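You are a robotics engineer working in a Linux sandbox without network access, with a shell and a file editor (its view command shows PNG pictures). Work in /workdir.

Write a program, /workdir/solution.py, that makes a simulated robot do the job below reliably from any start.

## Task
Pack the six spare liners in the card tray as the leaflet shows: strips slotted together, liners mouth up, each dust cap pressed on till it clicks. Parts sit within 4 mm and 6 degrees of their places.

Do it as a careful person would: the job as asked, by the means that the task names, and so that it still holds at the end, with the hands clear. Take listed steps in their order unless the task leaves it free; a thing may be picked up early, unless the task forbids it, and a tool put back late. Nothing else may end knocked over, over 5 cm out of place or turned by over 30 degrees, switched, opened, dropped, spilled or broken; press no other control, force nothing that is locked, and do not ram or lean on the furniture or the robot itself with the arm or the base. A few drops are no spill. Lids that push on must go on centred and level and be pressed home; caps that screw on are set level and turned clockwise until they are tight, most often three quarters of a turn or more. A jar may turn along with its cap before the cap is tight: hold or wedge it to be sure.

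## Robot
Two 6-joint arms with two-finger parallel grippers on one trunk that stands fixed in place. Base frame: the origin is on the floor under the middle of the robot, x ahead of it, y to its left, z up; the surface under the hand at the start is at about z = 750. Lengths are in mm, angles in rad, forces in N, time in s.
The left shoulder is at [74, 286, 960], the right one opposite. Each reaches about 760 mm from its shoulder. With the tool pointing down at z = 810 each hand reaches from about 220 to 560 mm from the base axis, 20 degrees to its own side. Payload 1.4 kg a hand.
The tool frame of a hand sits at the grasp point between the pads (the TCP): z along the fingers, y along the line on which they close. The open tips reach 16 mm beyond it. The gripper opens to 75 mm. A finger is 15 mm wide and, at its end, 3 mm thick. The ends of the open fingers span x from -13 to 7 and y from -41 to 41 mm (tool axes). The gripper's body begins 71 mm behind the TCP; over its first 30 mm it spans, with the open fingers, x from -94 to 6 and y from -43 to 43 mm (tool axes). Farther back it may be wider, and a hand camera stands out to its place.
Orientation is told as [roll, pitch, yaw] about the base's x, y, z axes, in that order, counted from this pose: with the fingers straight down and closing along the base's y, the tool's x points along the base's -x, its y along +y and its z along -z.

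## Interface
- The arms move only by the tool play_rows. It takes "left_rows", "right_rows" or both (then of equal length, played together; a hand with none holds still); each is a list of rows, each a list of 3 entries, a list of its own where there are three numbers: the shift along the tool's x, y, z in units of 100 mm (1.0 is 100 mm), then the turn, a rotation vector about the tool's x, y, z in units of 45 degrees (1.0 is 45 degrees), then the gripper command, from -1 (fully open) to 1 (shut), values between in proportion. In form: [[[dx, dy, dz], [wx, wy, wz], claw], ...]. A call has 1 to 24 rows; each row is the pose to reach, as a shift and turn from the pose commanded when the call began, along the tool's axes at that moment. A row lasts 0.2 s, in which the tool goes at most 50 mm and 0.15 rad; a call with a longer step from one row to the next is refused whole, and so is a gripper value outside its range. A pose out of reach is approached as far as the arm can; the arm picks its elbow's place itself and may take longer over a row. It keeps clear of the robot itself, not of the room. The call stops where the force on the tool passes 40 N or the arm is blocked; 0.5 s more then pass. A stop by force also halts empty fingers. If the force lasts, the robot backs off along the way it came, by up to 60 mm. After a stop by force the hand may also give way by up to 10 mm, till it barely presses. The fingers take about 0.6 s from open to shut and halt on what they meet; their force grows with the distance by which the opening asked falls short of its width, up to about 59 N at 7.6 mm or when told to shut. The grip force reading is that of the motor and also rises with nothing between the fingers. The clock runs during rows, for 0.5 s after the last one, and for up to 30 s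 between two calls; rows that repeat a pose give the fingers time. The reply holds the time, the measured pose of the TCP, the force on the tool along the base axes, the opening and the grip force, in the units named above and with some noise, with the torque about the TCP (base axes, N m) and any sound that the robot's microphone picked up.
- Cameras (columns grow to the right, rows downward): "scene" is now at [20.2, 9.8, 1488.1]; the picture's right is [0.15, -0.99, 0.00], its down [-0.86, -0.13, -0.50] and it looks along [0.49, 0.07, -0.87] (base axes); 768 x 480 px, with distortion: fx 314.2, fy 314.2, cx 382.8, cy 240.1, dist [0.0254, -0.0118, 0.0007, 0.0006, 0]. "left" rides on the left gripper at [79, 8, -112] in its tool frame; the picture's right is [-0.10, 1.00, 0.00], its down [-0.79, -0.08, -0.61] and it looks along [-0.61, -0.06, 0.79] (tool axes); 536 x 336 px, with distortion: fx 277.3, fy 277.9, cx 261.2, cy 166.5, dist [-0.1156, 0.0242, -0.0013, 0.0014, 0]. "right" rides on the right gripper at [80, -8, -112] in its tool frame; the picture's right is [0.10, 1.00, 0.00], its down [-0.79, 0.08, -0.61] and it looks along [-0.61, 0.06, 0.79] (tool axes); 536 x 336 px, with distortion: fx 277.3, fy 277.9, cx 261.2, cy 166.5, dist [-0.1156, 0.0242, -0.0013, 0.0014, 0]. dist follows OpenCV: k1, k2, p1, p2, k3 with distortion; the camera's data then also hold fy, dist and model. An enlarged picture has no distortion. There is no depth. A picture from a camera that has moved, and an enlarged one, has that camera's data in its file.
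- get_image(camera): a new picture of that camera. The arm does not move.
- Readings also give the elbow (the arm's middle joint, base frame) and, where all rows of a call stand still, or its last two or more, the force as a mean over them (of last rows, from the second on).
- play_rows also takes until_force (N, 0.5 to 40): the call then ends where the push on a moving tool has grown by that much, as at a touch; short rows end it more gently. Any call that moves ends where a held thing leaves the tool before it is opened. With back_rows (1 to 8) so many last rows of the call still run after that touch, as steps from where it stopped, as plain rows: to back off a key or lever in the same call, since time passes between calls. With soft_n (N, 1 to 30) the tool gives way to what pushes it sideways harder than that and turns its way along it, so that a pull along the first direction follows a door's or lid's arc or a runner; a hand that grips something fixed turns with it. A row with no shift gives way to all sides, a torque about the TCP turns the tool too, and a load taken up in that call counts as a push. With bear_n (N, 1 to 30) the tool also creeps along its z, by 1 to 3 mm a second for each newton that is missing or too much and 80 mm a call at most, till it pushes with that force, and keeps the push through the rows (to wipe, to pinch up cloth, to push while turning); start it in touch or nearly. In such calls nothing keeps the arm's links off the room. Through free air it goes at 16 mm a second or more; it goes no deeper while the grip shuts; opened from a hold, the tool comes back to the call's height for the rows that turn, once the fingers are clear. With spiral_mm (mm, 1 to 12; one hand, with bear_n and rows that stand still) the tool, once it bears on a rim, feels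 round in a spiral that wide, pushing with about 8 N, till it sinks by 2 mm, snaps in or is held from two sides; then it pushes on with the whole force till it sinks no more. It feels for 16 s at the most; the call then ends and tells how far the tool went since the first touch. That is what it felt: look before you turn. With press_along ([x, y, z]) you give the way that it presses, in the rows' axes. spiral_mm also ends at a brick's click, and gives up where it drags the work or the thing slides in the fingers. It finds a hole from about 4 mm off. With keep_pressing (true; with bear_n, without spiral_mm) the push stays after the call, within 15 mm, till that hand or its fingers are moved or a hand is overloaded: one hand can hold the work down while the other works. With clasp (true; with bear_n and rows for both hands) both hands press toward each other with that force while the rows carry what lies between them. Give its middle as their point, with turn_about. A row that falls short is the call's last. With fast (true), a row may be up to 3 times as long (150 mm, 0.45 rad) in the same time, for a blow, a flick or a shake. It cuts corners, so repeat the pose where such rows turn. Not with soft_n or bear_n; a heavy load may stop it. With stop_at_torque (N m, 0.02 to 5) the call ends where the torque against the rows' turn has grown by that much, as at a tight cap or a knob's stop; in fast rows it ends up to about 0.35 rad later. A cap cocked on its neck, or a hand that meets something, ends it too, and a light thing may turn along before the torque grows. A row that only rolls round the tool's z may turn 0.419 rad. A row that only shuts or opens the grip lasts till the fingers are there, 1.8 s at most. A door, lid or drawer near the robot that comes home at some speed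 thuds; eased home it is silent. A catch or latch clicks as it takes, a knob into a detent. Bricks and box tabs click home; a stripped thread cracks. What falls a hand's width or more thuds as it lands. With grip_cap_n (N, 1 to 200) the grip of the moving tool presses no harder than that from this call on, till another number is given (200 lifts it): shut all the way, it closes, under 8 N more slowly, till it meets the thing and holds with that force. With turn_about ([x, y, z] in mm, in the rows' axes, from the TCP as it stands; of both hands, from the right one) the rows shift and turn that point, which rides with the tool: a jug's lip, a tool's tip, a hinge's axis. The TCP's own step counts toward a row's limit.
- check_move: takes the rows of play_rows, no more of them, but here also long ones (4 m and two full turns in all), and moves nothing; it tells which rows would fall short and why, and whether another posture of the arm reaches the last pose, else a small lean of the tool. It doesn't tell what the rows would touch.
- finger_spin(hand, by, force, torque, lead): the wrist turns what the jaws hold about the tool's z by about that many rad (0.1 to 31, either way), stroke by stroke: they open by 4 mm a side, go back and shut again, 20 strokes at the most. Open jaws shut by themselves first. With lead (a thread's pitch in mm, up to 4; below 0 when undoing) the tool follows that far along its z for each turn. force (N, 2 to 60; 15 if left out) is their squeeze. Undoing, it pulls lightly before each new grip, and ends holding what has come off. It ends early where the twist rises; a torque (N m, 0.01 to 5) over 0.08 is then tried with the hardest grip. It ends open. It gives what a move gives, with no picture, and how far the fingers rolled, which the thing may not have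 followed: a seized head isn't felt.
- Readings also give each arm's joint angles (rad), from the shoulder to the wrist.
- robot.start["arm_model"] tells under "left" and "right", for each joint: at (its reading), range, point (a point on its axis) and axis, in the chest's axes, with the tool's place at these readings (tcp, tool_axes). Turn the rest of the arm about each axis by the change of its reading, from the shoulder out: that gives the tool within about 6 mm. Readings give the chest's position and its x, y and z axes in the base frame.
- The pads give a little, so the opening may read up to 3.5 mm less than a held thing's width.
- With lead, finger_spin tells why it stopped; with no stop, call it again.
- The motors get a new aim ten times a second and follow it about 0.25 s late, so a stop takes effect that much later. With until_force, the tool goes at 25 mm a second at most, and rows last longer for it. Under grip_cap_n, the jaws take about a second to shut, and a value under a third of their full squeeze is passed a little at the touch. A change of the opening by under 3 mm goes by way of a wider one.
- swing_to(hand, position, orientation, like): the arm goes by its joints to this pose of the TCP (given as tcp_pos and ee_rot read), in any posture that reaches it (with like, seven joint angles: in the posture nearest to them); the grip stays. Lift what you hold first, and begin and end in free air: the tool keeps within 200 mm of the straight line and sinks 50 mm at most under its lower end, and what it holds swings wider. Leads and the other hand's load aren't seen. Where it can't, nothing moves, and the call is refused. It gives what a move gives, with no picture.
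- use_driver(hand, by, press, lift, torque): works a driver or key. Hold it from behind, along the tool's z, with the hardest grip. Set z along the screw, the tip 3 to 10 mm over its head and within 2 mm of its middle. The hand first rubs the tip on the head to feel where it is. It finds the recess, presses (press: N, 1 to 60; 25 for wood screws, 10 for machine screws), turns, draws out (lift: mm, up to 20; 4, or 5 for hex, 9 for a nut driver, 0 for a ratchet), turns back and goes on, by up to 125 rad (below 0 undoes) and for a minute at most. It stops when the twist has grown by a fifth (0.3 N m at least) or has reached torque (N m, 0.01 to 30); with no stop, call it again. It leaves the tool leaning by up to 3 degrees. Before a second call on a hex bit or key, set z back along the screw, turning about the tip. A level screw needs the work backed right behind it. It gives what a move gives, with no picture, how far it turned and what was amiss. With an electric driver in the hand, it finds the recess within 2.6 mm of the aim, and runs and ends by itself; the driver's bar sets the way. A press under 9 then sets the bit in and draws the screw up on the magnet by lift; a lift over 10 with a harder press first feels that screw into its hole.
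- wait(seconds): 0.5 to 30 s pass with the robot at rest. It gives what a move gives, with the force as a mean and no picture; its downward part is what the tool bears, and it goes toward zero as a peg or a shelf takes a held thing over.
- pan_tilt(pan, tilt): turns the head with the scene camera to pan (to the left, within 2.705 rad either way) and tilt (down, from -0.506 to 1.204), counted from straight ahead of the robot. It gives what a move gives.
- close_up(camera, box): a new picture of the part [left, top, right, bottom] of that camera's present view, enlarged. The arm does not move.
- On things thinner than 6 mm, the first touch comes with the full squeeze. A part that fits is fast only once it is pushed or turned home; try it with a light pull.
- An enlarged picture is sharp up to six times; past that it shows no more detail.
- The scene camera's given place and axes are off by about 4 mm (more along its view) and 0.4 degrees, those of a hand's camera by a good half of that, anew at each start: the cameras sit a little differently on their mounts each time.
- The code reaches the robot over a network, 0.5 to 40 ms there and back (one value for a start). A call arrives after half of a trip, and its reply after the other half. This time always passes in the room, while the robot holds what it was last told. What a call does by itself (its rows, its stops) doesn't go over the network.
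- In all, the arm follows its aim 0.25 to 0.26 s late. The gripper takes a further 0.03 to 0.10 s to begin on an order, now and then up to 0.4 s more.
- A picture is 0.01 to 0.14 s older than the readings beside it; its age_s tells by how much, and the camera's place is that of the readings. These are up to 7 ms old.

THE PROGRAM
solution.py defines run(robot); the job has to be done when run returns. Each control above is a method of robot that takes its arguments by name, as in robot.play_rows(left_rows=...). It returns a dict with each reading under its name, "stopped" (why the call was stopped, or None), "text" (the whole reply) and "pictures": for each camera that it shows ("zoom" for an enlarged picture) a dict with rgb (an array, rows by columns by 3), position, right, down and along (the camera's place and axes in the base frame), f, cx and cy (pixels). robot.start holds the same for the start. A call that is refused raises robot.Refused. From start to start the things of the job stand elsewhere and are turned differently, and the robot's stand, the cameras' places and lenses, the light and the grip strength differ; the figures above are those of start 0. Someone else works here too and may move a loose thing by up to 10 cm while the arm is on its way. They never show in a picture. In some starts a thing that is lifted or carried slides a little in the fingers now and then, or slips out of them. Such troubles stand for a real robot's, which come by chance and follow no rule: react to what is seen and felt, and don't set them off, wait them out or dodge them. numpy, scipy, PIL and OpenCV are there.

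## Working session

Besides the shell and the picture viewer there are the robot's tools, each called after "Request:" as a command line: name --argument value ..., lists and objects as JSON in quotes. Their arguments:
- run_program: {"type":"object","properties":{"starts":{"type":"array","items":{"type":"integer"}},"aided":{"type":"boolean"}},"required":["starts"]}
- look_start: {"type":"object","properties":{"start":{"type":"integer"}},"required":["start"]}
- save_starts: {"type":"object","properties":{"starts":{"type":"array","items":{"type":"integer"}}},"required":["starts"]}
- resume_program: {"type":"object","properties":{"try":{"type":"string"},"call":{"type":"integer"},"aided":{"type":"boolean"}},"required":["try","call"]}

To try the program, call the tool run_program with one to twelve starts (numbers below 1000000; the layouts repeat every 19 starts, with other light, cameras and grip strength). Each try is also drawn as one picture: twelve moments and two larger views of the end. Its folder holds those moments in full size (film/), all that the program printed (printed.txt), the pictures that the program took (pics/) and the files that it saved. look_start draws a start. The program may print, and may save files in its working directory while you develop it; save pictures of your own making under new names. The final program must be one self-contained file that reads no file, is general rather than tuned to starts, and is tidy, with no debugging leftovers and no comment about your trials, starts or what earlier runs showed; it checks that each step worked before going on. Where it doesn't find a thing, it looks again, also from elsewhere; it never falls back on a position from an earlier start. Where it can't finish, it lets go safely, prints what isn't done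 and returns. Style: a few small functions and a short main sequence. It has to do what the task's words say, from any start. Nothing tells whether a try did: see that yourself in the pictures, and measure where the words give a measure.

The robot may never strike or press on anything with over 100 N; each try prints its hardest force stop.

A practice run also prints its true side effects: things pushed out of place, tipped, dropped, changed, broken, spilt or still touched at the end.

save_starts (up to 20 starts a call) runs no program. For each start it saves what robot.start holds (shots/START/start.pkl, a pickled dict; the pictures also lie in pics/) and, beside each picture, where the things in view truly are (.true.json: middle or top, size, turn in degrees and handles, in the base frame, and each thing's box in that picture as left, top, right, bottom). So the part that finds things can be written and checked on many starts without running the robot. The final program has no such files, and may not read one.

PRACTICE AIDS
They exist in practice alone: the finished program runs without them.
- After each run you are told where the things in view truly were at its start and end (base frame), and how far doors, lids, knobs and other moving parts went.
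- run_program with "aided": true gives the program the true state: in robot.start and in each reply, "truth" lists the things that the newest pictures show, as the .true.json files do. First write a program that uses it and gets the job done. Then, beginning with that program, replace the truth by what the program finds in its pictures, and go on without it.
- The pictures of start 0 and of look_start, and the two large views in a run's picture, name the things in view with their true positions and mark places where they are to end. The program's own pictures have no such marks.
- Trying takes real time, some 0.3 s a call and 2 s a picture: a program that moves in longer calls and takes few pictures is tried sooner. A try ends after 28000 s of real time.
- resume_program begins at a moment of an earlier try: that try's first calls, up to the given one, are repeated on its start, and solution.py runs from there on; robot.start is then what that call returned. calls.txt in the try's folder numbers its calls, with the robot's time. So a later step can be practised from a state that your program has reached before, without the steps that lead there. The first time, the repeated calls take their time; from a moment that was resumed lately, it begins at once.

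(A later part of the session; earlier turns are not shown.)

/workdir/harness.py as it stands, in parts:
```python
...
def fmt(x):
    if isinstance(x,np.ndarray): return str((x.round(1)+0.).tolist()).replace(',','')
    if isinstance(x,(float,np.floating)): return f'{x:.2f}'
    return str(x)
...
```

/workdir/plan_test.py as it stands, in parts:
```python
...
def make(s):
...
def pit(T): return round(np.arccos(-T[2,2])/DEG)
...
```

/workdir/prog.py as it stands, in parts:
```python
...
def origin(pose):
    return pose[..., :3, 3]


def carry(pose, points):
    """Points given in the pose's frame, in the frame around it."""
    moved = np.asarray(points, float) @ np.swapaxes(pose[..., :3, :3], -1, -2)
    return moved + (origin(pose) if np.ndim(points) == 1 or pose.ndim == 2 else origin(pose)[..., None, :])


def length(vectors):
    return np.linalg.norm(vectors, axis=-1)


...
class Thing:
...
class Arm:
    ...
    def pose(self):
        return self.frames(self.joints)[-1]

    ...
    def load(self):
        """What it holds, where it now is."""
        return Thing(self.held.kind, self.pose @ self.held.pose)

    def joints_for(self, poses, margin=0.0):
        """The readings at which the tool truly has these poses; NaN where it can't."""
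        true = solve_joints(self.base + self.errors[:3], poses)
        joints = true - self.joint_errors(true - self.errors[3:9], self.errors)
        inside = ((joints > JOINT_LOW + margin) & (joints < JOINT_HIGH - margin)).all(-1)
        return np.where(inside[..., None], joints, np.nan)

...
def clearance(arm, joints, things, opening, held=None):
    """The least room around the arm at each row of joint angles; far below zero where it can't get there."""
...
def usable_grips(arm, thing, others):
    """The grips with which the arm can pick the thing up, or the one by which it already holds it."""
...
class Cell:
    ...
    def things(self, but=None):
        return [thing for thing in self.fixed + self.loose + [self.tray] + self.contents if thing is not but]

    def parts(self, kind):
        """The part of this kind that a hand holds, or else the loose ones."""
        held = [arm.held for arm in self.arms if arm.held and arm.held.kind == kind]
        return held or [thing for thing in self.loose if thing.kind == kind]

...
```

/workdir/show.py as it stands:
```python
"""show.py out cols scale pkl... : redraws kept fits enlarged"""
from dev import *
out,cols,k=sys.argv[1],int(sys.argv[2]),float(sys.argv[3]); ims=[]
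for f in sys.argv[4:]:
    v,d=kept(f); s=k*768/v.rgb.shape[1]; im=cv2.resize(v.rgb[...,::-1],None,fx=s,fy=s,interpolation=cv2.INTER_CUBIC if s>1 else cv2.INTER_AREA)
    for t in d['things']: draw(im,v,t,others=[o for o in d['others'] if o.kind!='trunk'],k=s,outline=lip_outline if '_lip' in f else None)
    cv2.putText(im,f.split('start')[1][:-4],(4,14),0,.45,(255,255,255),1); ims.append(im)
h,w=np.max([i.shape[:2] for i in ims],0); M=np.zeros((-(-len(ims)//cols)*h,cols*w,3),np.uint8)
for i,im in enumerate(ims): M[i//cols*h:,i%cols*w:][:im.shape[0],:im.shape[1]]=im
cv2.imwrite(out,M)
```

View /workdir/v/a.png

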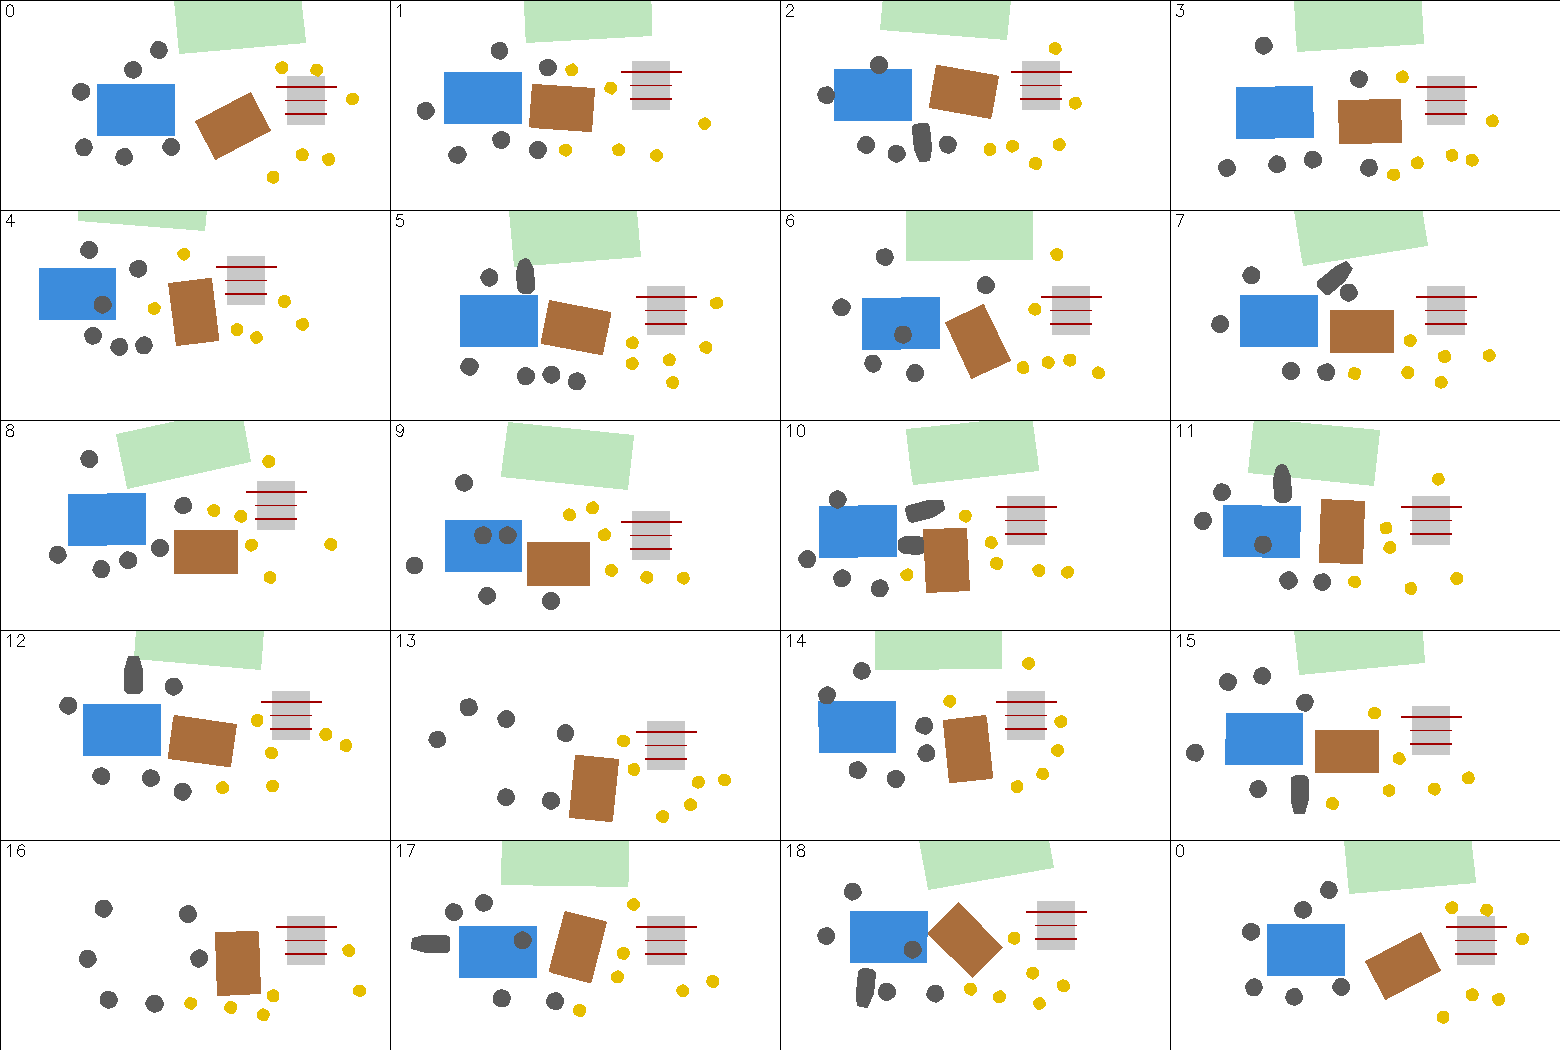

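```bash
cd /workdir && cat > t.py <<'E'
from plan_test import *
def info(cell,cap):
    best=None
    for arm in cell.arms:
        o=cell.things(but=cap); g=usable_grips(arm,cap,o)
        if len(g.cost) and (best is None or g.cost[0]<best[0]):
            T=cap.pose@g.closing[0]; q=arm.joints_for(T[None]); best=(g.cost[0],f'{arm.side[0]} {g.cost[0]:.1f} p{pit(T)} elbow{q[0,2]:.2f} room{clearance(arm,q,o,66)[0]:.0f}')
    return best or (np.inf,'inf')
for s in range(19):
    cell=make(s); cell.loose=[t for t in cell.loose if 'strip' not in t.kind]; cell.packed=[Thing(k,p) for k in STRIP_LENGTH for p in SEATS[k]]
    caps=cell.parts('cap'); A=[info(cell,c) for c in caps]
    cell.packed+=[Thing('liner',p) for p in CELLS]+[Thing('cap',p) for p in SEATS['cap']]; B=[]
    for c in caps: cell.loose=[c]; B.append(info(cell,c))
    for c,a,b in zip(caps,A,B):
        if b[0]>.8: print(s,origin(c.pose)[:2],'before:',a[1],'| after:',b[1])
E
python3 t.py
```

```text
1 [617.  94.] before: inf | after: inf/workdir/plan_test.py:17: RuntimeWarning: invalid value encountered in arccos
  def pit(T): return round(np.arccos(-T[2,2])/DEG)
Traceback (most recent call last):
  File "/workdir/t.py", line 11, in <module>
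    caps=cell.parts('cap'); A=[info(cell,c) for c in caps]
                               ~~~~^^^^^^^^
  File "/workdir/t.py", line 7, in info
    T=cap.pose@g.closing[0]; q=arm.joints_for(T[None]); best=(g.cost[0],f'{arm.side[0]} {g.cost[0]:.1f} p{pit(T)} elbow{q[0,2]:.2f} room{clearance(arm,q,o,66)[0]:.0f}')
                                                                                                          ~~~^^^
  File "/workdir/plan_test.py", line 17, in pit
    def pit(T): return round(np.arccos(-T[2,2])/DEG)
                       ~~~~~^^^^^^^^^^^^^^^^^^^^^^^^
ValueError: cannot convert float NaN to integer
```

```bash
cd /workdir && sed -i 's/np.arccos(-T\[2,2\])/np.arccos(-.99999*T[2,2])/' plan_test.py && python3 t.py
```

```text
1 [617.  94.] before: inf | after: inf
4 [703.  87.] before: l 2.8 p50 elbow-0.86 room7 | after: inf
6 [ 702. -223.] before: r 1.4 p40 elbow-0.84 room10 | after: r 1.4 p40 elbow-0.84 room10
8 [ 712. -196.] before: r 3.6 p50 elbow-1.04 room7 | after: r 3.6 p50 elbow-1.04 room7
14 [613. 134.] before: l 2.0 p25 elbow-0.76 room11 | after: l 1.5 p25 elbow-0.79 room12
14 [ 739. -128.] before: inf | after: inf
15 [573.  19.] before: r 1.6 p30 elbow-0.83 room7 | after: l 4.7 p45 elbow-1.07 room4
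16 [291. -69.] before: r 0.0 p5 elbow0.53 room14 | after: r 2.7 p40 elbow1.06 room5
```

```bash
cd /workdir && sed -n '/#75 t180/,/#158/p' runs/031_start4/log.txt | grep -v '_tray\]' | ./lg | head -45; echo; ./sm 031_start1; grep -A30 -m1 'right long strip' runs/031_start1/log.txt | grep -v '_tray\]'| ./lg | head -40
```

```text
PLAN #75 t180
PLAN #75 t180 right long strip 5.99 [668 -117 756] -> [431 17 753] pitch [41.9 35]
  [019_see] [3.3 -1.1 -0.6 0 -0.1 0.2] 0.86 120 err[6.5 0.2 -0.3] tilt 0/0
gripped 8.90 [1.3 1.5 1.1]
lifted 5.50 [-5.2 -4.8 -22.3] [-1 -0.1 -3.6]
lifted 5.50 [-5.6 -5.4 -21.4] [-0.2 -0.3 -2.6]
lifted 5.50 [-5.7 -6.7 -19.5] [4.1 0.2 -1.1]
  [021_far_strip] [-21.7 1 -1.5 -0.2 17 -0.1] 0.94 181 err[6.3 2.8 -0.8] tilt 17/17
rubbed [0.3 0.5] [0.4 -0.1] [0.8 10.9]
ends 0 0 [1.7 2.1] [-1.2 -0.6] [-10.2 2.5]
rubbed [1.4 1.8] [-0.1 1.2] [-11.3 1]
ends 1 1 [-3.3 -3.1] [-0.2 -0.8] [-10.1 -1.7]
rubbed [-0.1 0.3] [-0.2 -0.6] [-11.2 1.7]
ends 2 1 [-3 -2.8] [-0.6 -0.8] [-10.6 -2.3]
rubbed [0.4 0.9] [1.7 3.5] [-11.2 2]
ends 3 1 [-3 -2.8] [0.2 -0.1] [-10.8 -1.9]
rubbed [1.2 1.6] [-0.1 -0.4] [-11.7 0.9]
ends 4 1 [-3.4 -3.2] [0 -0.3] [-10.7 -2.2]
rubbed [1.1 1.4] [2 2.2] [-11.3 0.4]
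ends 5 1 [-2.4 -2.2] [-0.1 -0.4] [-10.4 -2.5]
rubbed [0.8 1.2] [-0.1 -0.4] [-10.9 1.6]
ends 6 1 [-2.4 -2.2] [-0.4 0.1] [-10.7 -2.6]
SETBACK #129 t306 the long strip does not find its grooves @ put_strip find_grooves
  [030_headtray] [-1.4 0.5 -0.2 0.1 -0.1 0.3] 0.86 197 err[6.3 2.8 -0.1] tilt 0/0
PLAN #131 t308 right long strip 0.00 [22 0 70] tilt162 -> [419 10 753] pitch [179.2 17.9]
  [032_far_strip] [0.1 0.5 0.6 -0.1 0.2 0] 0.81 183 err[6.8 2.4 -0.6] tilt 1/0
rubbed [-0.1 0.1] [0.3 0.9] [-3.9 5.8]
ends 0 0 [0.7 1.1] [-0.7 -0.8] [-13.3 -1.2]
rubbed [-0.3 0.1] [-0.7 0.2] [-16.3 -3.4]
ends 1 1 [-2.5 -2.4] [0 1.2] [-14.9 -7.6]
down 22 24.33 [-2.3 -1.1 -0.9]
down 5 9.19 [-0.2 -0.5 0.9]
down -5 3.97 [-0.9 -1.1 3.8]
DONE long strip err[7.7 2.4 -8] tilt 0/1
STATE 158 354
PLAN #158 t354 right short strip 1.91 [578 -116 756] -> [456 13 753] pitch [35.4 35]

#62 left tray 8.72 [487 121] -> [447 61] [0.8 0.8]
#79 right long strip 2.03 [606 -176] -> [447 64] [35.6 35]
SETBACK #100 a pose is out of the right arm's reach @ put_strip reach
SETBACK #102 no arm can carry the next part @ fetch
SETBACK #105 no arm can carry the next part @ fetch
SETBACK #107 no arm can carry the next part @ fetch
SETBACK #109 no arm can carry the next part @ fetch
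SETBACK #111 no arm can carry the next part @ fetch
END 111 242.5 45
PLAN #79 t188 right long strip 2.03 [606 -176 756] -> [447 64 753] pitch [35.6 35]
  [018_see] [0.5 -9.9 -0.8 0.5 0 0.2] 0.80 104 err[-13.8 -6.8 -0.9] tilt 0/0
gripped 3.20 [1 -1.3 -0.1]
lifted 2.70 [-2.7 -10 -13.5] [-2.7 -1.2 -2.4]
lifted 2.70 [-2.5 -10.1 -11.6] [-0.2 -1.5 -1.7]
lifted 2.70 [-2.8 -8.9 -9.1] [-2.4 -2 -1.4]
  [020_far_strip] [-12.4 -4.8 -14.9 -0.7 15.6 0.2] 0.98 190 err[-4.1 -6.4 0.7] tilt 17/17
SETBACK #100 t230 a pose is out of the right arm's reach @ put_strip reach
  [021_headtray] [0.8 -11.7 0.2 -0.1 -0.1 -0.3] 0.91 262 err[-4.4 -6.4 0.2] tilt 0/0
SETBACK #102 t232 no arm can carry the next part @ fetch
  [022_headtray] [0 -0.2 0.3 -0.2 0 0] 0.90 260 err[-4.3 -6.4 0.3] tilt 0/0
SETBACK #105 t236 no arm can carry the next part @ fetch
  [023_headtray] [0 -0.1 0.3 -0.2 0 0] 0.90 260 err[-4.3 -6.4 0.3] tilt 0/0
SETBACK #107 t238 no arm can carry the next part @ fetch
  [024_headtray] [0 0 0.3 -0.2 0 0] 0.90 259 err[-4.3 -6.4 0.3] tilt 0/0
SETBACK #109 t240 no arm can carry the next part @ fetch
  [025_headtray] [0 0 0.2 -0.2 0 0] 0.90 260 err[-4.3 -6.4 0.3] tilt 0/0
SETBACK #111 t242 no arm can carry the next part @ fetch
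END 111 242.5 45
```

```bash
cd /workdir && for d in runs/02[5-9]_* runs/03*; do [ -f $d/log.txt ] && awk -v d=${d#runs/} '/PLAN.*strip/{if(s)print s; s=d" "$5" "$7" "$8" "$9" "$(NF-1)" "$NF; on=1} /PLAN.*(liner|cap|tray)/{on=0} on&&/^gripped/{s=s" g"$2} on&&/^lifted/{s=s" L"$3" "$4" "$5} on&&/far_strip/{s=s" IN"$2" "$3" "$4" rot "$6} END{print s}' $d/log.txt; done | ./lg 190 | head -40
```

```text
025_start0 long 0.01 [561 -318 [19.8 20.1] g1.50 L[-0.5 -0.1 -5.5] IN[-0.4 -5.7 -10.7 rot 3.2
025_start0 long 0.00 [26 2 [180 17] IN[9.8 1.8 -5.2 rot -6.2
025_start0 long 0.00 [35 2 [180 23.2] IN[8.6 -3.8 -0.2 rot 4.1
025_start0 long 0.00 [44 2 [180 19.2] IN[-5.4 6.8 -3.4 rot -4.6
025_start0 long 0.00 [38 2 [180 23.2] IN[11.2 2.4 5.4 rot 1.6
025_start0 long 0.00 [40 1 [180 20.9] IN[-2.1 3.3 -10 rot -5.1
025_start13 long 0.02 [508 -216 [20.2 19.7] g1.80 L[-0.8 0.5 -6.4] IN[6.9 0.1 -3.1 rot 0.8
025_start13 long 0.04 [26 -5 [180 19.6] IN[0.4 -6.1 -3.1 rot -1.7
025_start13 long 0.01 [27 -5 [180 22.3] IN[-2.4 -5.5 -16.8 rot 5.7
025_start13 short 0.75 [418 -216 [20.2 20] g2.00 L[0.1 0 -2.6] IN[3.2 -0.9 -0.8 rot 0.6
025_start13 short 0.76 [463 -216 [20.2 20] g2.00 L[-0.2 -0.2 -3] IN[6.3 -2.5 -4.1 rot -1.7
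025_start16 long 0.44 [567 -327 [19.9 20.2] g1.80 L[0.5 0.4 -3.7] IN[-3.3 0.4 2.1 rot 0.7
025_start16 long 0.00 [16 -2 [180 19.7] IN[1.2 -1.9 -1.4 rot -0.2
025_start16 long 0.00 [15 -2 [180 19.9] IN[0.1 -1.6 -4.4 rot 0
025_start16 long 0.00 [15 -2 [180 19.8] IN[-0.4 -2.4 -8.4 rot 0.4
025_start16 long 0.00 [16 -2 [180 19.5] IN[1.4 -1.5 -8.8 rot 0.2
025_start16 long 0.00 [19 -2 [nan 19.2] IN[0.4 -1.9 -4 rot 0
025_start3 long 0.59 [556 -217 [30.1 30.2] g1.90 L[-0.2 0 -2.8] IN[-0.9 0.4 -1.5 rot 0
025_start3 long 0.00 [30 -1 [180 29.4] IN[-1 -1 -0.6 rot -0.3
025_start3 short 0.98 [466 -217 [35.1 35] g1.90 L[0.6 -0.1 -2.5] IN[-1.9 0.4 -1.7 rot 0.3
025_start3 short 0.77 [511 -217 [20.1 20] g1.90 L[0.4 -0.2 -2.2] IN[-2.3 1 -2.2 rot 0.3
025_start3 short 0.00 [-9 -2 [180 19.6] IN[-1.7 -2.5 -1 rot -0.4
026_start0 long 1.16 [561 -318 [15.3 15.1] g2.10 L[-1.5 -0.1 -7.5] IN[2.5 -0.6 -0.5 rot -0.1
026_start0 short 0.75 [471 -318 [19.9 20] g1.80 L[-0.3 -0.4 -4.3] IN[-2.4 0.4 0.2 rot 0.5
026_start0 short 0.75 [516 -318 [19.9 20] g1.80 L[0.8 -0.2 -5.6] IN[-2.2 0.6 0.4 rot 0.7
026_start0 short 0.00 [47 0 [179.2 19.5] IN[-0.6 -1.3 1 rot 0.2
026_start0 short 0.00 [47 0 [179.2 19.6] IN[-0.1 -1 1 rot 0.1
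026_start0 short 0.00 [47 0 [179.2 19.6] IN[-0.7 -1 1.2 rot 0.1
026_start0 short 0.00 [47 0 [179.2 19.7] IN[-0.3 -1.2 1.2 rot 0
026_start0 short 0.00 [47 0 [179.2 19.9] IN[-0.2 -1.1 0.9 rot 0.1
026_start13 long 0.00 [508 -216 [20.2 19.7] g1.80 L[-0.1 -0.4 -5.8] IN[1.5 -0.9 -2.7 rot -0.2
026_start13 long 0.00 [22 0 [179.2 20.7] IN[0.3 1.6 -1.3 rot 0.2
026_start13 long 0.00 [23 0 [179.2 20.7] IN[-2.6 1.2 -7.8 rot 2
026_start13 long 0.00 [23 0 [179.2 18.7] IN[1 1.1 -0.7 rot -0.5
026_start13 short 0.75 [418 -216 [20.2 20] g2.00 L[-0.1 -1.6 -1.2] IN[0.2 1 -0.4 rot 0
026_start13 short 0.00 [48 0 [179.2 19.5] IN[-0.1 0.7 -1.3 rot 2
026_start13 short 0.00 [49 0 [179.2 17.2] IN[-0.2 0.6 0.1 rot 0
026_start13 short 0.76 [463 -216 [20.2 20] g2.00 L[0.4 0.5 -3.2] IN[-0.2 0.6 -1 rot -0.6
026_start16 long 0.34 [566 -327 [14.9 15.1] g1.80 L[0.1 -0.3 -7.9] IN[-3 0 -1.6 rot 0.2
026_start16 short 0.75 [476 -327 [19.9 20] g1.80 L[-0.1 0.1 -4.4] IN[-1 -1.4 2 rot -0.1
```

```bash
cd /workdir && for d in runs/03*; do [ -f $d/log.txt ] && awk -v d=${d#runs/} '/PLAN.*strip/{if(s)print s; s=d" "$5" "$7" "$8" "$9" "$(NF-1)" "$NF; on=1} /PLAN.*(liner|cap|tray)/{on=0} on&&/^gripped/{s=s" g"$2} on&&/^lifted/{s=s" L"$3" "$4" "$5} on&&/far_strip/{s=s" IN"$2" "$3" "$4" rot "$6} END{print s}' $d/log.txt; done | grep ' g' | ./lg 170 | head -24
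```

```text
030_start0 long 1.17 [561 -318 [15.3 15.1] g2.10 L[0.1 -0.1 -6.4] IN[-0.6 -0.8 2.1 rot 0
030_start0 short 0.75 [471 -318 [19.9 20] g1.80 L[-1 -0.2 -4] IN[-3.7 0.8 2.1 rot 0.4
030_start0 short 0.75 [516 -318 [19.9 20] g1.80 L[-0.9 -0.9 -7.3] IN[-3.3 -0.1 2.4 rot 0.3
030_start13 long 0.00 [508 -216 [20.1 19.7] g2.00 L[-1.4 -0.2 -4.8] IN[1.6 -1.2 -2 rot 0.1
030_start13 short 0.75 [418 -216 [20.1 20] g2.00 L[0.2 0.6 -1.8] IN[1.8 0.8 1.4 rot 0.9
030_start13 short 0.75 [463 -216 [20.1 20] g2.00 L[0.6 -0.7 -3.8] IN[1.8 1.2 -0.7 rot -0.3
030_start16 long 0.33 [567 -327 [14.9 15.2] g1.80 L[1.7 -0.4 -1] IN[-4.8 0.2 -1.1 rot 0.5
030_start16 short 0.75 [477 -326 [19.9 20] g1.80 L[-1.6 1.8 -3.7] IN[-0.7 -2.1 2.2 rot -0.3
030_start16 short 0.75 [522 -327 [20.2 20] g1.80 L[0 0 -5.5] IN[-3.1 -5.7 8.4 rot -0.8
030_start3 long 0.45 [556 -217 [30.1 30.2] g1.90 L[0 0.4 -4.6] IN[-1.6 1.5 -1.8 rot 0.1
030_start3 short 0.98 [466 -217 [35.1 35] g1.90 L[-0.9 0.6 -4.1] IN[-3.6 1.4 0.5 rot 0.4
030_start3 short 0.76 [511 -217 [20.1 20] g1.90 L[-1.6 0.5 -6.5] IN[-0.3 1.3 1.7 rot 0.2
031_start1 long 2.03 [606 -176 [35.6 35] g3.20 L[-2.7 -10 -13.5] L[-2.5 -10.1 -11.6] L[-2.8 -8.9 -9.1] IN[-12.4 -4.8 -14.9 rot 15.6
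031_start10 long 0.19 [563 -119 [30 30] g1.90 L[2.5 0.3 -3.5] IN[-0.6 0.4 -0.4 rot -0.4
031_start10 short 0.77 [473 -119 [25 25] g1.90 L[-1.4 -0.2 -5.5] IN[-2.7 -0.1 1.1 rot -0.2
031_start10 short 1.09 [518 -119 [20 20] g1.90 L[0.1 -0.9 -6.5] IN[-1.6 -0.7 3.9 rot -1.2 IN[0.1 -0.1 -2 rot 0.3
031_start14 long 2.33 [612 -119 [40.5 40] g2.90 L[-1 -9.1 -13.9] L[-1.5 -1.4 -3.3] IN[-14.3 0.2 -2.4 rot 14.4
031_start14 short 0.99 [522 -119 [34.8 35] g1.90 L[-1.2 -0.8 -5.4] IN[-0.3 -0.3 4 rot 0.3
031_start14 short 0.97 [567 -119 [29.8 30] g1.90 L[1.5 0 -4.3] IN[-0.9 -0.2 1 rot 0.5
031_start4 long 5.99 [668 -117 [41.9 35] g8.90 L[-5.2 -4.8 -22.3] L[-5.6 -5.4 -21.4] L[-5.7 -6.7 -19.5] IN[-21.7 1 -1.5 rot 17
031_start4 short 1.91 [578 -116 [35.4 35] g2.20 L[1.8 -0.4 -2.5] IN[0.1 -2 3.4 rot 0.2 IN[-1.3 0.4 -2.6 rot -0.6
031_start4 short 4.21 [623 -116 [41.8 40] g5.90 L[-1.2 -2 -31.5] L[-1.2 -2.5 -30.9] L[-1.5 -2.6 -29.8]
```

```bash
cd /workdir && ./sm 031_start10 100; grep -B14 -A3 'SETBACK #393' runs/031_start10/log.txt | ./lg;  grep -B7 -A14 'SETBACK #402' runs/031_start10/log.txt | ./lg
```

```text
#72 left liner 2.13 [439 290] tilt40 -> [310 10] [15.2 25]
#91 left tray 4.25 [386 146] -> [366 126] [0.9 0.9]
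#105 right long strip 0.19 [563 -119] -> [366 128] [30 30]
SETBACK #177 the long strip does not find its grooves @ put_strip find_grooves
#184 right long strip 0.05 [26 0 47] tilt150 -> [364 132] [179.2 30.1]
#216 right short strip 0.77 [473 -119] -> [390 127] [25 25]
#262 right short strip 1.09 [518 -119] -> [322 129] [20 20]
#311 left tray 0.00 [348 126] -> [378 142] [0.8 0.8]
#330 left liner 0.18 [589 510] -> [443 110] [35 35]
#353 left liner 0.20 [390 611] -> [440 177] [30 30]
#375 left liner 0.19 [326 495] -> [378 108] [30 30]
SETBACK #393 the liner does not go down to its place @ put_liner lower
#397 left liner 0.19 [39 0 75] tilt150 -> [379 108] [179.2 29.9]
SETBACK #402 the liner does not go down to its place @ put_liner lower
#407 left liner 0.19 [39 0 75] tilt150 -> [379 108] [179.2 29.9]
#418 left liner 0.20 [310 10] -> [376 173] [30 30]
#439 left liner 0.19 [294 369] -> [312 108] [30 30]
#472 left liner 4.74 [537 281] tilt90 -> [530 250] [24.8 75]
#494 left liner 0.25 [530 250] -> [311 173] [30 30]
#516 left cap 0.00 [337 278] -> [424 176 870] [10 10]
   ! 519 stopped in row 8 (left hand): the force on the tool passed its limit at 40 N (the readings 
SETBACK #519 the left arm stopped in row 8 (left hand): the force on the tool passed its limit at 40
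#527 left cap 0.00 [375 -21] -> [484 226 870] [10 10.4]
#555 left cap 0.00 [444 -3] -> [419 225 870] [10 10.4]
SETBACK #592 a liner's lip is not in sight @ put_cap see_lip
#594 left cap 0.00 [1 0 20] tilt170 -> [419 226 870] [179.2 10]
SETBACK #607 a liner's lip is not in sight @ put_cap see_lip
#609 left cap 0.00 [1 0 20] tilt170 -> [419 226 870] [179.2 10]
SETBACK #636 a liner's lip is not in sight @ put_cap see_lip
#637 left cap 0.00 [1 0 20] tilt170 -> [419 226 870] [179.2 10]
SETBACK #660 a liner's lip is not in sight @ put_cap see_lip
#661 left cap 0.00 [1 0 20] tilt170 -> [420 226 870] [179.2 10]
#700 left cap 0.06 [353 -163] -> [485 162 870] [20 20]
#725 left cap 0.21 [532 84] -> [355 225 870] [10 10]
#750 left cap 0.48 [329 284] -> [420 161 870] [35 35]
#777 right cap 0.30 [346 -258] -> [355 160 870] [30 30]
SETBACK #830 a cap does not click on @ put_cap
#832 right cap 0.00 [4 0 19] tilt150 -> [356 161 870] [179.2 29.9]
END 864 1760.9 182
  [072_headtray] [-0.2 0 0 0.2 0 -0.1] 0.84 200 err[3.4 0.4 0] tilt 0/0
  [073_held] [-3.5 0.1 2.1 0 1 0] 0.69 37 err[5.3 -1.3 1] tilt 1/1
down 42 [0.2 -0.2 42.1] [0.6 -0.3 -0.5]
down 8 [1.1 -0.9 8.5] [1.8 -0.8 0]
down -5 [1.4 -0.4 -0.3] [-0.5 -0.1 5.6]
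DONE liner err[1.5 67.5 -0.5] tilt 0/0
STATE 375 761.6
PLAN #375 t762 left liner 0.19 [326 495 750] -> [378 108 753] pitch [30 30]
  [074_see] [-0.6 8.3 1.1 1.2 0 0] 0.79 96 err[3.6 9.4 1.6] tilt 1/0
gripped 55.90 [0.2 0.6 0.2]
lifted 55.90 [5.9 3.4 5.5] [0.7 0.5 -2.7]
  [075_headtray] [1 0.2 0.2 0.3 -0.5 -0.1] 0.90 190 err[4.2 0.6 0.2] tilt 1/0
  [076_held] [-3.6 -2.4 0.9 -2.6 2.8 0] 0.70 38 err[9.3 -2.6 -0.7] tilt 3/1
down 42 [3.8 -2.9 52.5] [0.1 -1 4.5]
SETBACK #393 t798 the liner does not go down to its place @ put_liner lower
  [077_headtray] [-0.6 -0.1 0 0.2 -0.1 0.1] 0.85 193 err[3.8 0.6 0.1] tilt 0/0
PLAN #397 t803 left liner 0.19 [39 0 75] tilt150 -> [379 108 753] pitch [179.2 29.9]
  [078_headtray] [0.2 0 0 0.2 -0.2 0] 0.86 178 err[3.9 0.6 0] tilt 0/0
down 42 [3.8 -2.9 52.5] [0.1 -1 4.5]
SETBACK #393 t798 the liner does not go down to its place @ put_liner lower
  [077_headtray] [-0.6 -0.1 0 0.2 -0.1 0.1] 0.85 193 err[3.8 0.6 0.1] tilt 0/0
PLAN #397 t803 left liner 0.19 [39 0 75] tilt150 -> [379 108 753] pitch [179.2 29.9]
  [078_headtray] [0.2 0 0 0.2 -0.2 0] 0.86 178 err[3.9 0.6 0] tilt 0/0
  [079_held] [-7.9 -7.2 2.8 -2.6 2.6 0] 0.76 41 err[4.9 -0.5 1] tilt 4/6
down 42 [5.9 -5 52.1] [-0.2 -0.2 6.2]
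SETBACK #402 t810 the liner does not go down to its place @ put_liner lower
  [080_headtray] [-0.2 0 0 0.1 -0.1 0] 0.84 194 err[3.8 0.6 0.1] tilt 0/0
PLAN #407 t818 left liner 0.19 [39 0 75] tilt150 -> [379 108 753] pitch [179.2 29.9]
  [081_headtray] [0.6 0.1 0.2 0.3 -0.5 -0.1] 0.90 196 err[4.2 0.7 0.2] tilt 1/0
  [082_held] [-6.9 -6.9 3 -2.2 2.4 0] 0.89 47 err[6 -0.5 1.1] tilt 2/7
down 42 [3.9 -4.6 46.8] [0.6 0.2 0.9]
down 8 [4 -3.4 11.8] [0.5 -0.8 -0.4]
down -5 [3.5 -3 0.9] [-1.6 0.3 2.8]
DONE liner err[-59.9 -0.6 -0.5] tilt 0/0
STATE 418 840.9
PLAN #418 t841 left liner 0.20 [310 10 750] -> [376 173 753] pitch [30 30]
  [083_see] [5.2 0.9 1.1 0.3 -0.1 0] 0.71 87 err[1.9 -9 0.6] tilt 0/0
gripped 56.20 [1.3 0.4 1.2]
lifted 56.20 [3.1 -4.9 2.6] [1.3 1 -3.3]
  [084_headtray] [-1.2 2.6 0 0.2 0 -0.7] 0.90 183 err[4 1.3 0] tilt 0/0
```

```bash
cd /workdir && cat > t.py <<'E'
from harness import *
import glob
for d in sorted(glob.glob('runs/03*')):
    last=None; out=[]
    for f in sorted(glob.glob(d+'/k/*.pkl')):
        if 'headtray' in f:
            D=pickle.load(open(f,'rb')); t=[t for t in D['truth'] if 'tray' in t['name']][0]; last=origin(D['things'][0].pose)[:2]-t['centre'][:2]; n=int(f.split('/')[-1][:3])
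        if 'held' in f and last is not None and int(f.split('/')[-1][:3])==n+1:
            D=pickle.load(open(f,'rb'))
            if D['things'][0].kind!='liner': continue
            p=carry(D['prior'],62.5*Z); q=carry(D['things'][0].pose,62.5*Z); t=min((t for t in D['truth'] if 'liner' in t['name']),key=lambda t:length(t['centre']-p))
            out.append(f"{fmt(((p-t['centre'])[:2]-last).round())}{fmt(((q-t['centre'])[:2]-last).round())}t{t['tilt']}")
    print(d[5:],*out)
E
python3 t.py | ./lg 200; grep -h '^down 42' runs/03*/log.txt | awk '{printf "%s %s %s  ",$3,$4,$5} END{print ""}'
```

```text
030_start0 [3 -2][5 -5]t1 [1 0][4 0]t1 [1 0][4 0]t1 [2 2][3 0]t2 [-1 1][0 1]t0 [2 0][2 0]t2
030_start13 [-1 -2][-2 -2]t0 [4 4][15 13]t1 [2 -7][0 -5]t1 [-5 -4][-4 -3]t1 [0 -2][0 -3]t1 [1 0][-2 -1]t1
030_start16 [-1 0][4 -7]t1 [0 -3][1 -4]t1 [3 -6][2 -3]t0 [1 0][2 -1]t1 [2 -3][1 -1]t1 [-1 0][0 -2]t1
030_start3 [3 -2][3 -2]t2 [3 -4][2 -2]t1 [1 -2][1 -3]t1 [-1 -1][-1 0]t0 [1 -1][4 -3]t0 [0 0][1 -2]t1
031_start1
031_start10 [1 -1][2 -2]t2 [4 -3][2 -2]t1 [4 -4][5 -3]t1 [5 -6][1 -1]t6 [6 -5][2 -1]t7 [4 -4][2 -2]t1 [0 -2][0 -3]t0 [0 0][2 -4]t1
031_start14 [-1 -2][1 -6]t2 [0 -2][0 -3]t0 [4 -7][2 -5]t2 [-2 -1][-1 -2]t0 [-1 -2][-1 -4]t1 [0 -3][1 -6]t0
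031_start4 [1 0][3 -3]t1 [0 -3][0 -3]t2 [0 -2][1 -4]t1 [0 -1][0 -2]t0 [-2 -3][-1 -4]t1 [1 -1][0 -2]t1
[-1.0 0.2 42.6]  [-0.6 0.4 42.0]  [-0.6 -0.4 45.9]  [-0.2 0.1 40.4]  [-0.4 0.0 42.9]  [1.4 -0.4 43.2]  [-0.9 0.3 42.1]  [0.8 0.9 46.1]  [2.5 -3.2 49.8]  [-1.2 -0.7 42.2]  [-0.5 -0.4 42.5]  [0.7 -1.3 39.8]  [-3.4 2.6 38.3]  [0.2 0.0 49.4]  [-0.3 -0.9 42.1]  [-2.5 1.1 39.2]  [-0.2 0.7 41.9]  [0.0 1.5 39.2]  [-1.0 -0.8 42.4]  [1.0 -0.2 47.0]  [-0.9 0.4 42.7]  [-0.8 0.3 42.0]  [-0.6 0.6 42.1]  [1.7 0.5 44.5]  [-0.3 0.2 43.2]  [0.2 -0.2 42.1]  [3.8 -2.9 52.5]  [5.9 -5.0 52.1]  [3.9 -4.6 46.8]  [0.6 0.7 44.3]  [0.1 -1.2 44.1]  [-1.1 0.1 40.3]  [0.3 -0.4 43.4]  [-2.0 0.4 40.9]  [1.0 -2.6 45.2]  [-0.4 0.1 42.4]  [-0.8 0.3 43.2]  [-0.5 0.9 40.7]  [-0.5 0.7 43.3]  [0.1 -0.3 48.0]  [-0.2 0.1 42.4]  [-1.2 0.4 42.7]  [-0.2 -0.1 43.4]  [-0.9 -0.2 45.3]  
```

```bash
cd /workdir && grep -n 'lip\]' runs/031_start10/log.txt | awk '{print $2,$9,$10}' | tr '\n' ';' | cut -c1-900; echo; python3 show.py v/a.png 3 0.66 runs/031_start10/k/076_held.pkl runs/031_start10/k/079_held.pkl runs/031_start10/k/078_headtray.pkl $(grep -B1 "lip is not" runs/031_start10/log.txt | grep -o '[0-9]*_lip' | head -3 | sed 's#.*#runs/031_start10/k/&.pkl#')
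```

```text
[100_lip] 0.89 64;[103_lip] 0.62 38;[105_lip] 0.62 45;[107_lip] 0.58 42;[109_lip] 0.74 43;[111_lip] 0.53 38;[113_lip] 0.61 38;[115_lip] 0.71 51;[117_lip] 0.60 43;[119_lip] 0.64 46;[121_lip] 0.70 38;[123_lip] 0.60 43;[125_lip] 0.72 41;[127_lip] 0.81 50;[129_lip] 0.90 65;[132_lip] 0.90 65;[135_lip] 0.88 58;[138_lip] 0.85 61;[141_lip] 0.82 59;[143_lip] 0.82 59;[145_lip] 0.85 61;[147_lip] 0.82 59;[150_lip] 0.76 55;[152_lip] 0.86 62;[154_lip] 0.81 58;
Traceback (most recent call last):
  File "/workdir/show.py", line 5, in <module>
    v,d=kept(f); s=k*768/v.rgb.shape[1]; im=cv2.resize(v.rgb[...,::-1],None,fx=s,fy=s,interpolation=cv2.INTER_CUBIC if s>1 else cv2.INTER_AREA)
        ~~~~^^^
  File "/workdir/dev.py", line 28, in kept
    d=pickle.load(open(f,'rb')); d['pic'].setdefault('rgb',cv2.imdecode(d['pic']['png'],1) if 'png' in d['pic'] else 0); v=View(d['pic'],d['pose']); v.blind=np.unpackbits(d['blind'])[:v.blind.size].reshape(v.blind.shape); v.tool,v.joints=d['tool'],d['joints']; return v,d
                  ~~~~^^^^^^^^
FileNotFoundError: [Errno 2] No such file or directory: 'runs/031_start10/k/_lip.pkl'
```

View /workdir/v/a.png

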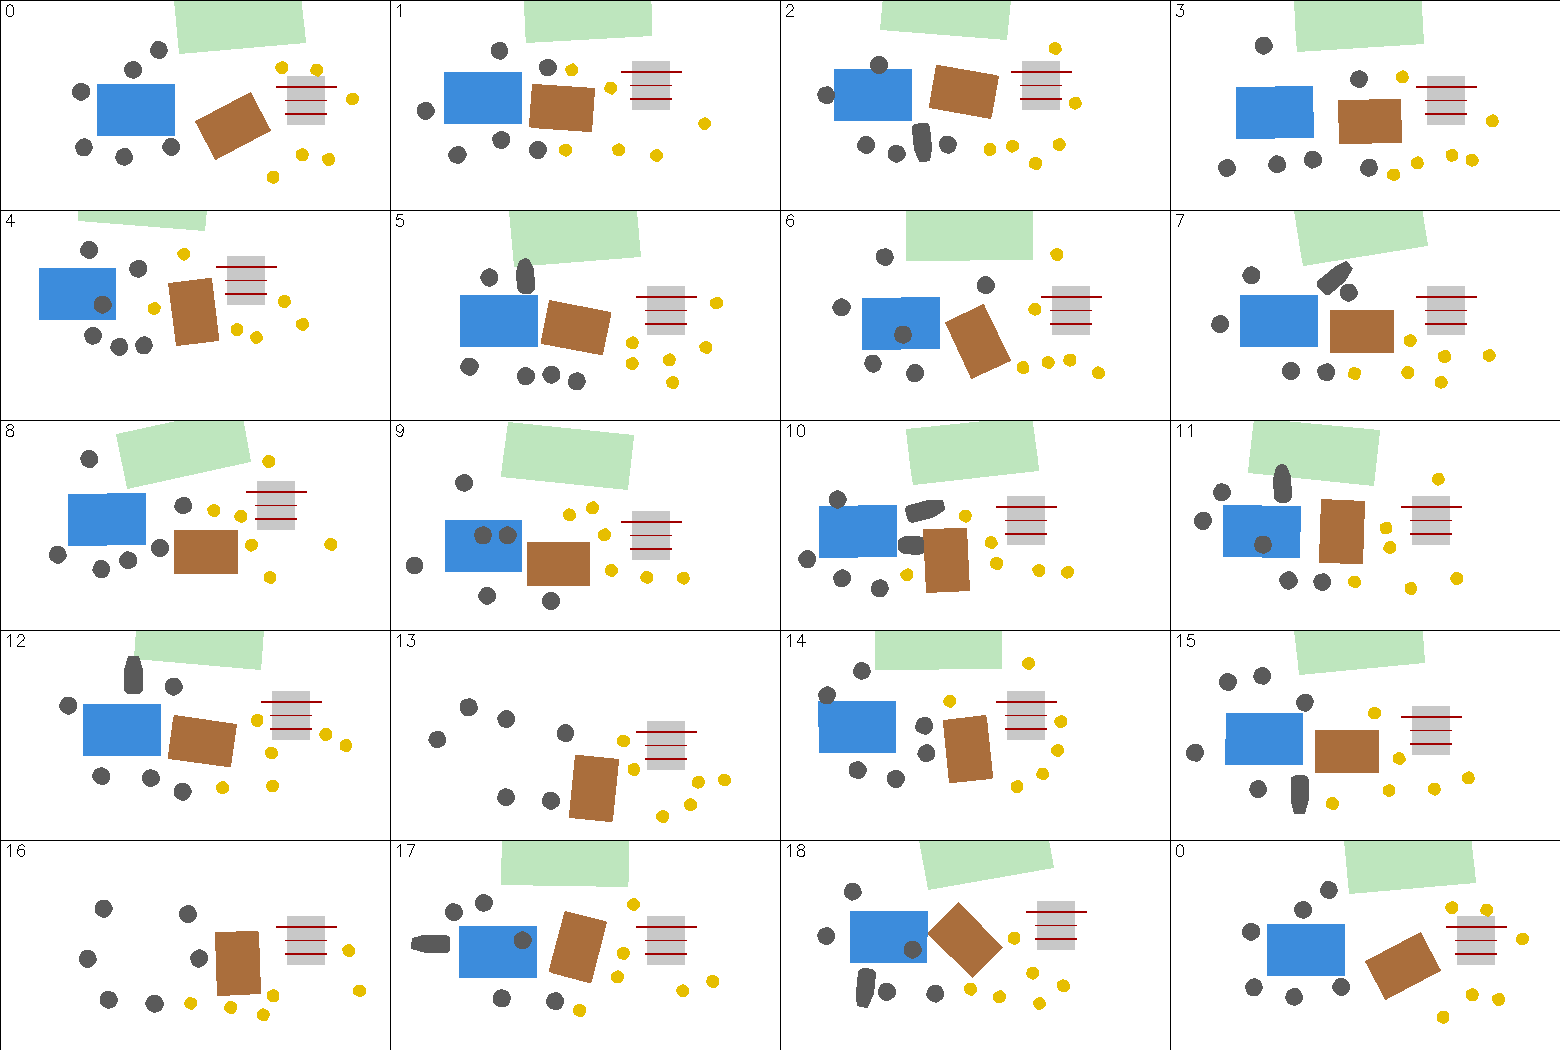

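```bash
cd /workdir && K=runs/031_start10/k; python3 show.py v/b.png 3 0.6 $K/079_held.pkl $K/078_headtray.pkl $K/100_lip.pkl $K/103_lip.pkl $K/107_lip.pkl $K/145_lip.pkl; grep -A9 '145_lip' runs/031_start10/log.txt | ./lg; grep -A8 '103_lip' runs/031_start10/log.txt | ./lg
```

```text
  [145_lip] [0.2 3 5 0.4 0 0] 0.85 61 err[3.7 1 4.5] tilt 0/0
  [146_held] [1.5 4.9 0.3 0.2 -0.2 0] 0.89 115 err[4.4 0.9 3.9] tilt 2/1
stage (4, -1.5, 10) [-2.4 -8.4 7.9] False
stage (-4, -3, 10) [0.3 -0.4 10.9] False
stage (0, -4, 0) [1.4 -3.1 10.7] False
stage (0, -8.5, 0) [1.3 -1.1 8.4] False
  [147_lip] [0.8 3.6 5 0.5 -0.1 0] 0.82 59 err[4.2 1.4 4.5] tilt 1/0
  [148_held] [1.4 4.6 0.4 0.1 -0.2 0] 0.89 115 err[4.4 0.5 4.3] tilt 1/1
stage (4, -1.5, 10) [-1.9 -7.4 9.8] False
stage (-4, -3, 10) [1.6 0.5 10.7] False
  [103_lip] [-25.6 7.6 2.5 -0.2 -0.8 -0.1] 0.62 38 err[28.4 -12.2 0.2] tilt 1/15
  [104_held] [-2 -2.4 0.8 -0.9 1.1 0] 0.98 124 err[4 3.9 0.2] tilt 2/1
stage (4, -1.5, 10) [4.4 5.3 8.3] False
stage (-4, -3, 10) [0.5 1.9 5.3] False
stage (0, -4, 0) [1.5 3.3 6.5] False
stage (0, -8.5, 0) [0.8 3.5 6.2] False
  [105_lip] [2.9 3.1 -1.2 0 0.1 0] 0.62 45 err[-1 -7.9 -3.6] tilt 0/15
  [106_held] [-2.1 -2.4 0.8 -1 1.1 0] 0.98 124 err[4.4 4.3 1.5] tilt 2/1
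stage (4, -1.5, 10) [2.6 5.5 10.5] False
```

View /workdir/v/b.png

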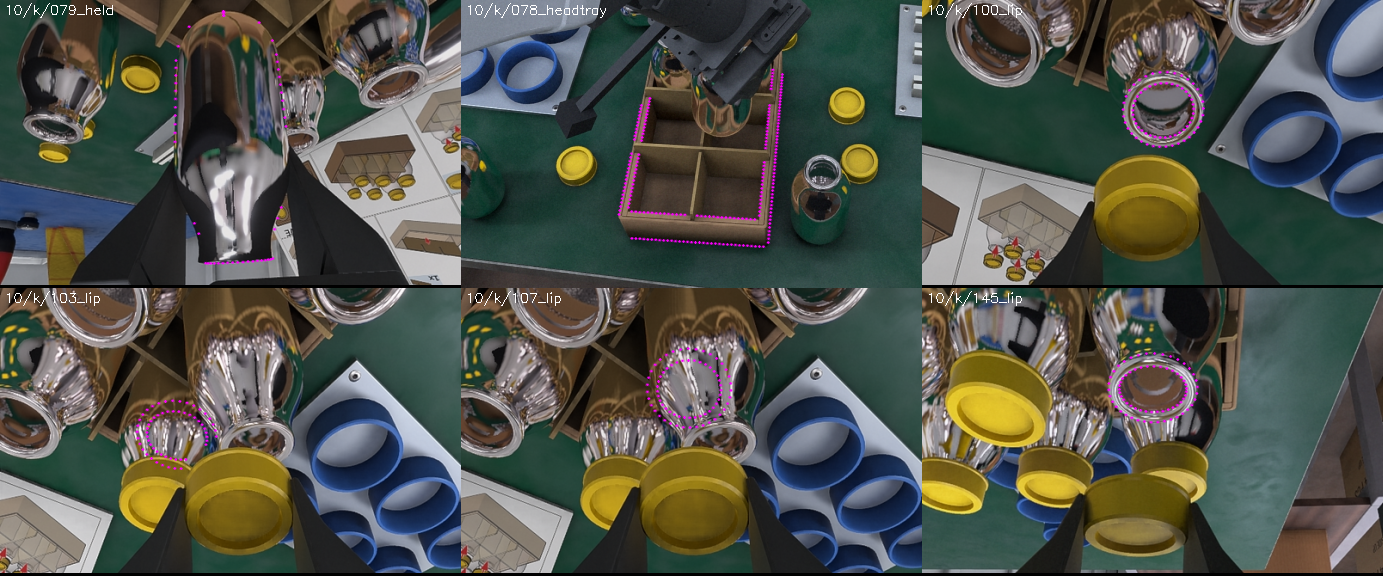

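```bash
cd /workdir && grep -H -B4 -A3 -E 'left the|thud|slipped' runs/0[23]*/log.txt | sed 's#runs/##; s#/log.txt##' | ./lg 170 | head -50
```

```text
026_start16-PLAN #217 t436 left liner 0.47 [612 66 750] -> [436 -143 753] pitch [35 35]
026_start16-  [052_see] [0.2 -0.1 0.1 0.1 -0.1 0] 0.74 90 err[9.2 -7.2 0.6] tilt 0/0
026_start16-gripped 55.70 [-1.4 0.2 1]
026_start16-lifted 32.20 [-2.9 1.6 -6.9] [6.7 -4 -0.3]
026_start16:SETBACK #227 t457 the liner slipped out of the fingers @ fetch pick_up
026_start16-  [053_headtray] [-0.4 0.3 -0.1 -0.1 -0.2 0.1] 0.94 242 err[6.9 -6.6 -0.1] tilt 0/0
026_start16-fallen ((1.4835587365829082), (603), (99))
026_start16-  [054_stock] missing [0, 0, 0, -4]
--
026_start16-PLAN #261 t521 left liner 0.33 [463 403 750] -> [497 -74 753] pitch [35 35]
026_start16-  [058_see] [0.3 4.8 1.3 0.9 0.1 0] 0.79 92 err[9.7 -1 1.8] tilt 1/0
026_start16-gripped 55.70 [0.1 -0.7 1.5]
026_start16-lifted 55.70 [1.4 0 -3.1] [-0.2 -0.3 -2.7]
026_start16:   ! 273 stopped in row 9 (left hand): the held thing left the tool; the commanded pose is now the measured one
026_start16:SETBACK #273 t548 the left arm stopped in row 9 (left hand): the held thing left the tool; the commanded pose is now the measured one @ put_liner travel follo
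026_start16-  [059_headtray] [-1.2 0.4 0 -0.1 -0.1 -0.2] 0.92 231 err[7.5 -6.2 0] tilt 0/0
026_start16-fallen ((1.4776822998235744), (603), (99))
026_start16-  [060_stock] missing [0, 0, 0, -4]
--
030_start16-PLAN #276 t542 left liner 0.20 [464 403 750] -> [422 -58 753] pitch [30 30]
030_start16-  [064_see] [-1.1 2.1 1.4 0.7 0.2 0] 0.79 96 err[8.7 -3.5 1.9] tilt 1/0
030_start16-gripped 55.20 [-0.8 0.8 1.2]
030_start16-lifted 32.20 [3.7 2.1 1.9] [-0.7 -1.1 -1.8]
030_start16:SETBACK #288 t568 the liner slipped out of the fingers @ fetch pick_up
030_start16-  [065_headtray] [0.2 0.1 0.2 -0.1 -0.2 0] 0.98 218 err[7.1 -5.8 0.2] tilt 0/0
030_start16-  [066_stock] missing [0, 0, 0, 0]
030_start16-PLAN #297 t575 left liner 0.20 [469 404 750] -> [422 -57 753] pitch [30 30]
```

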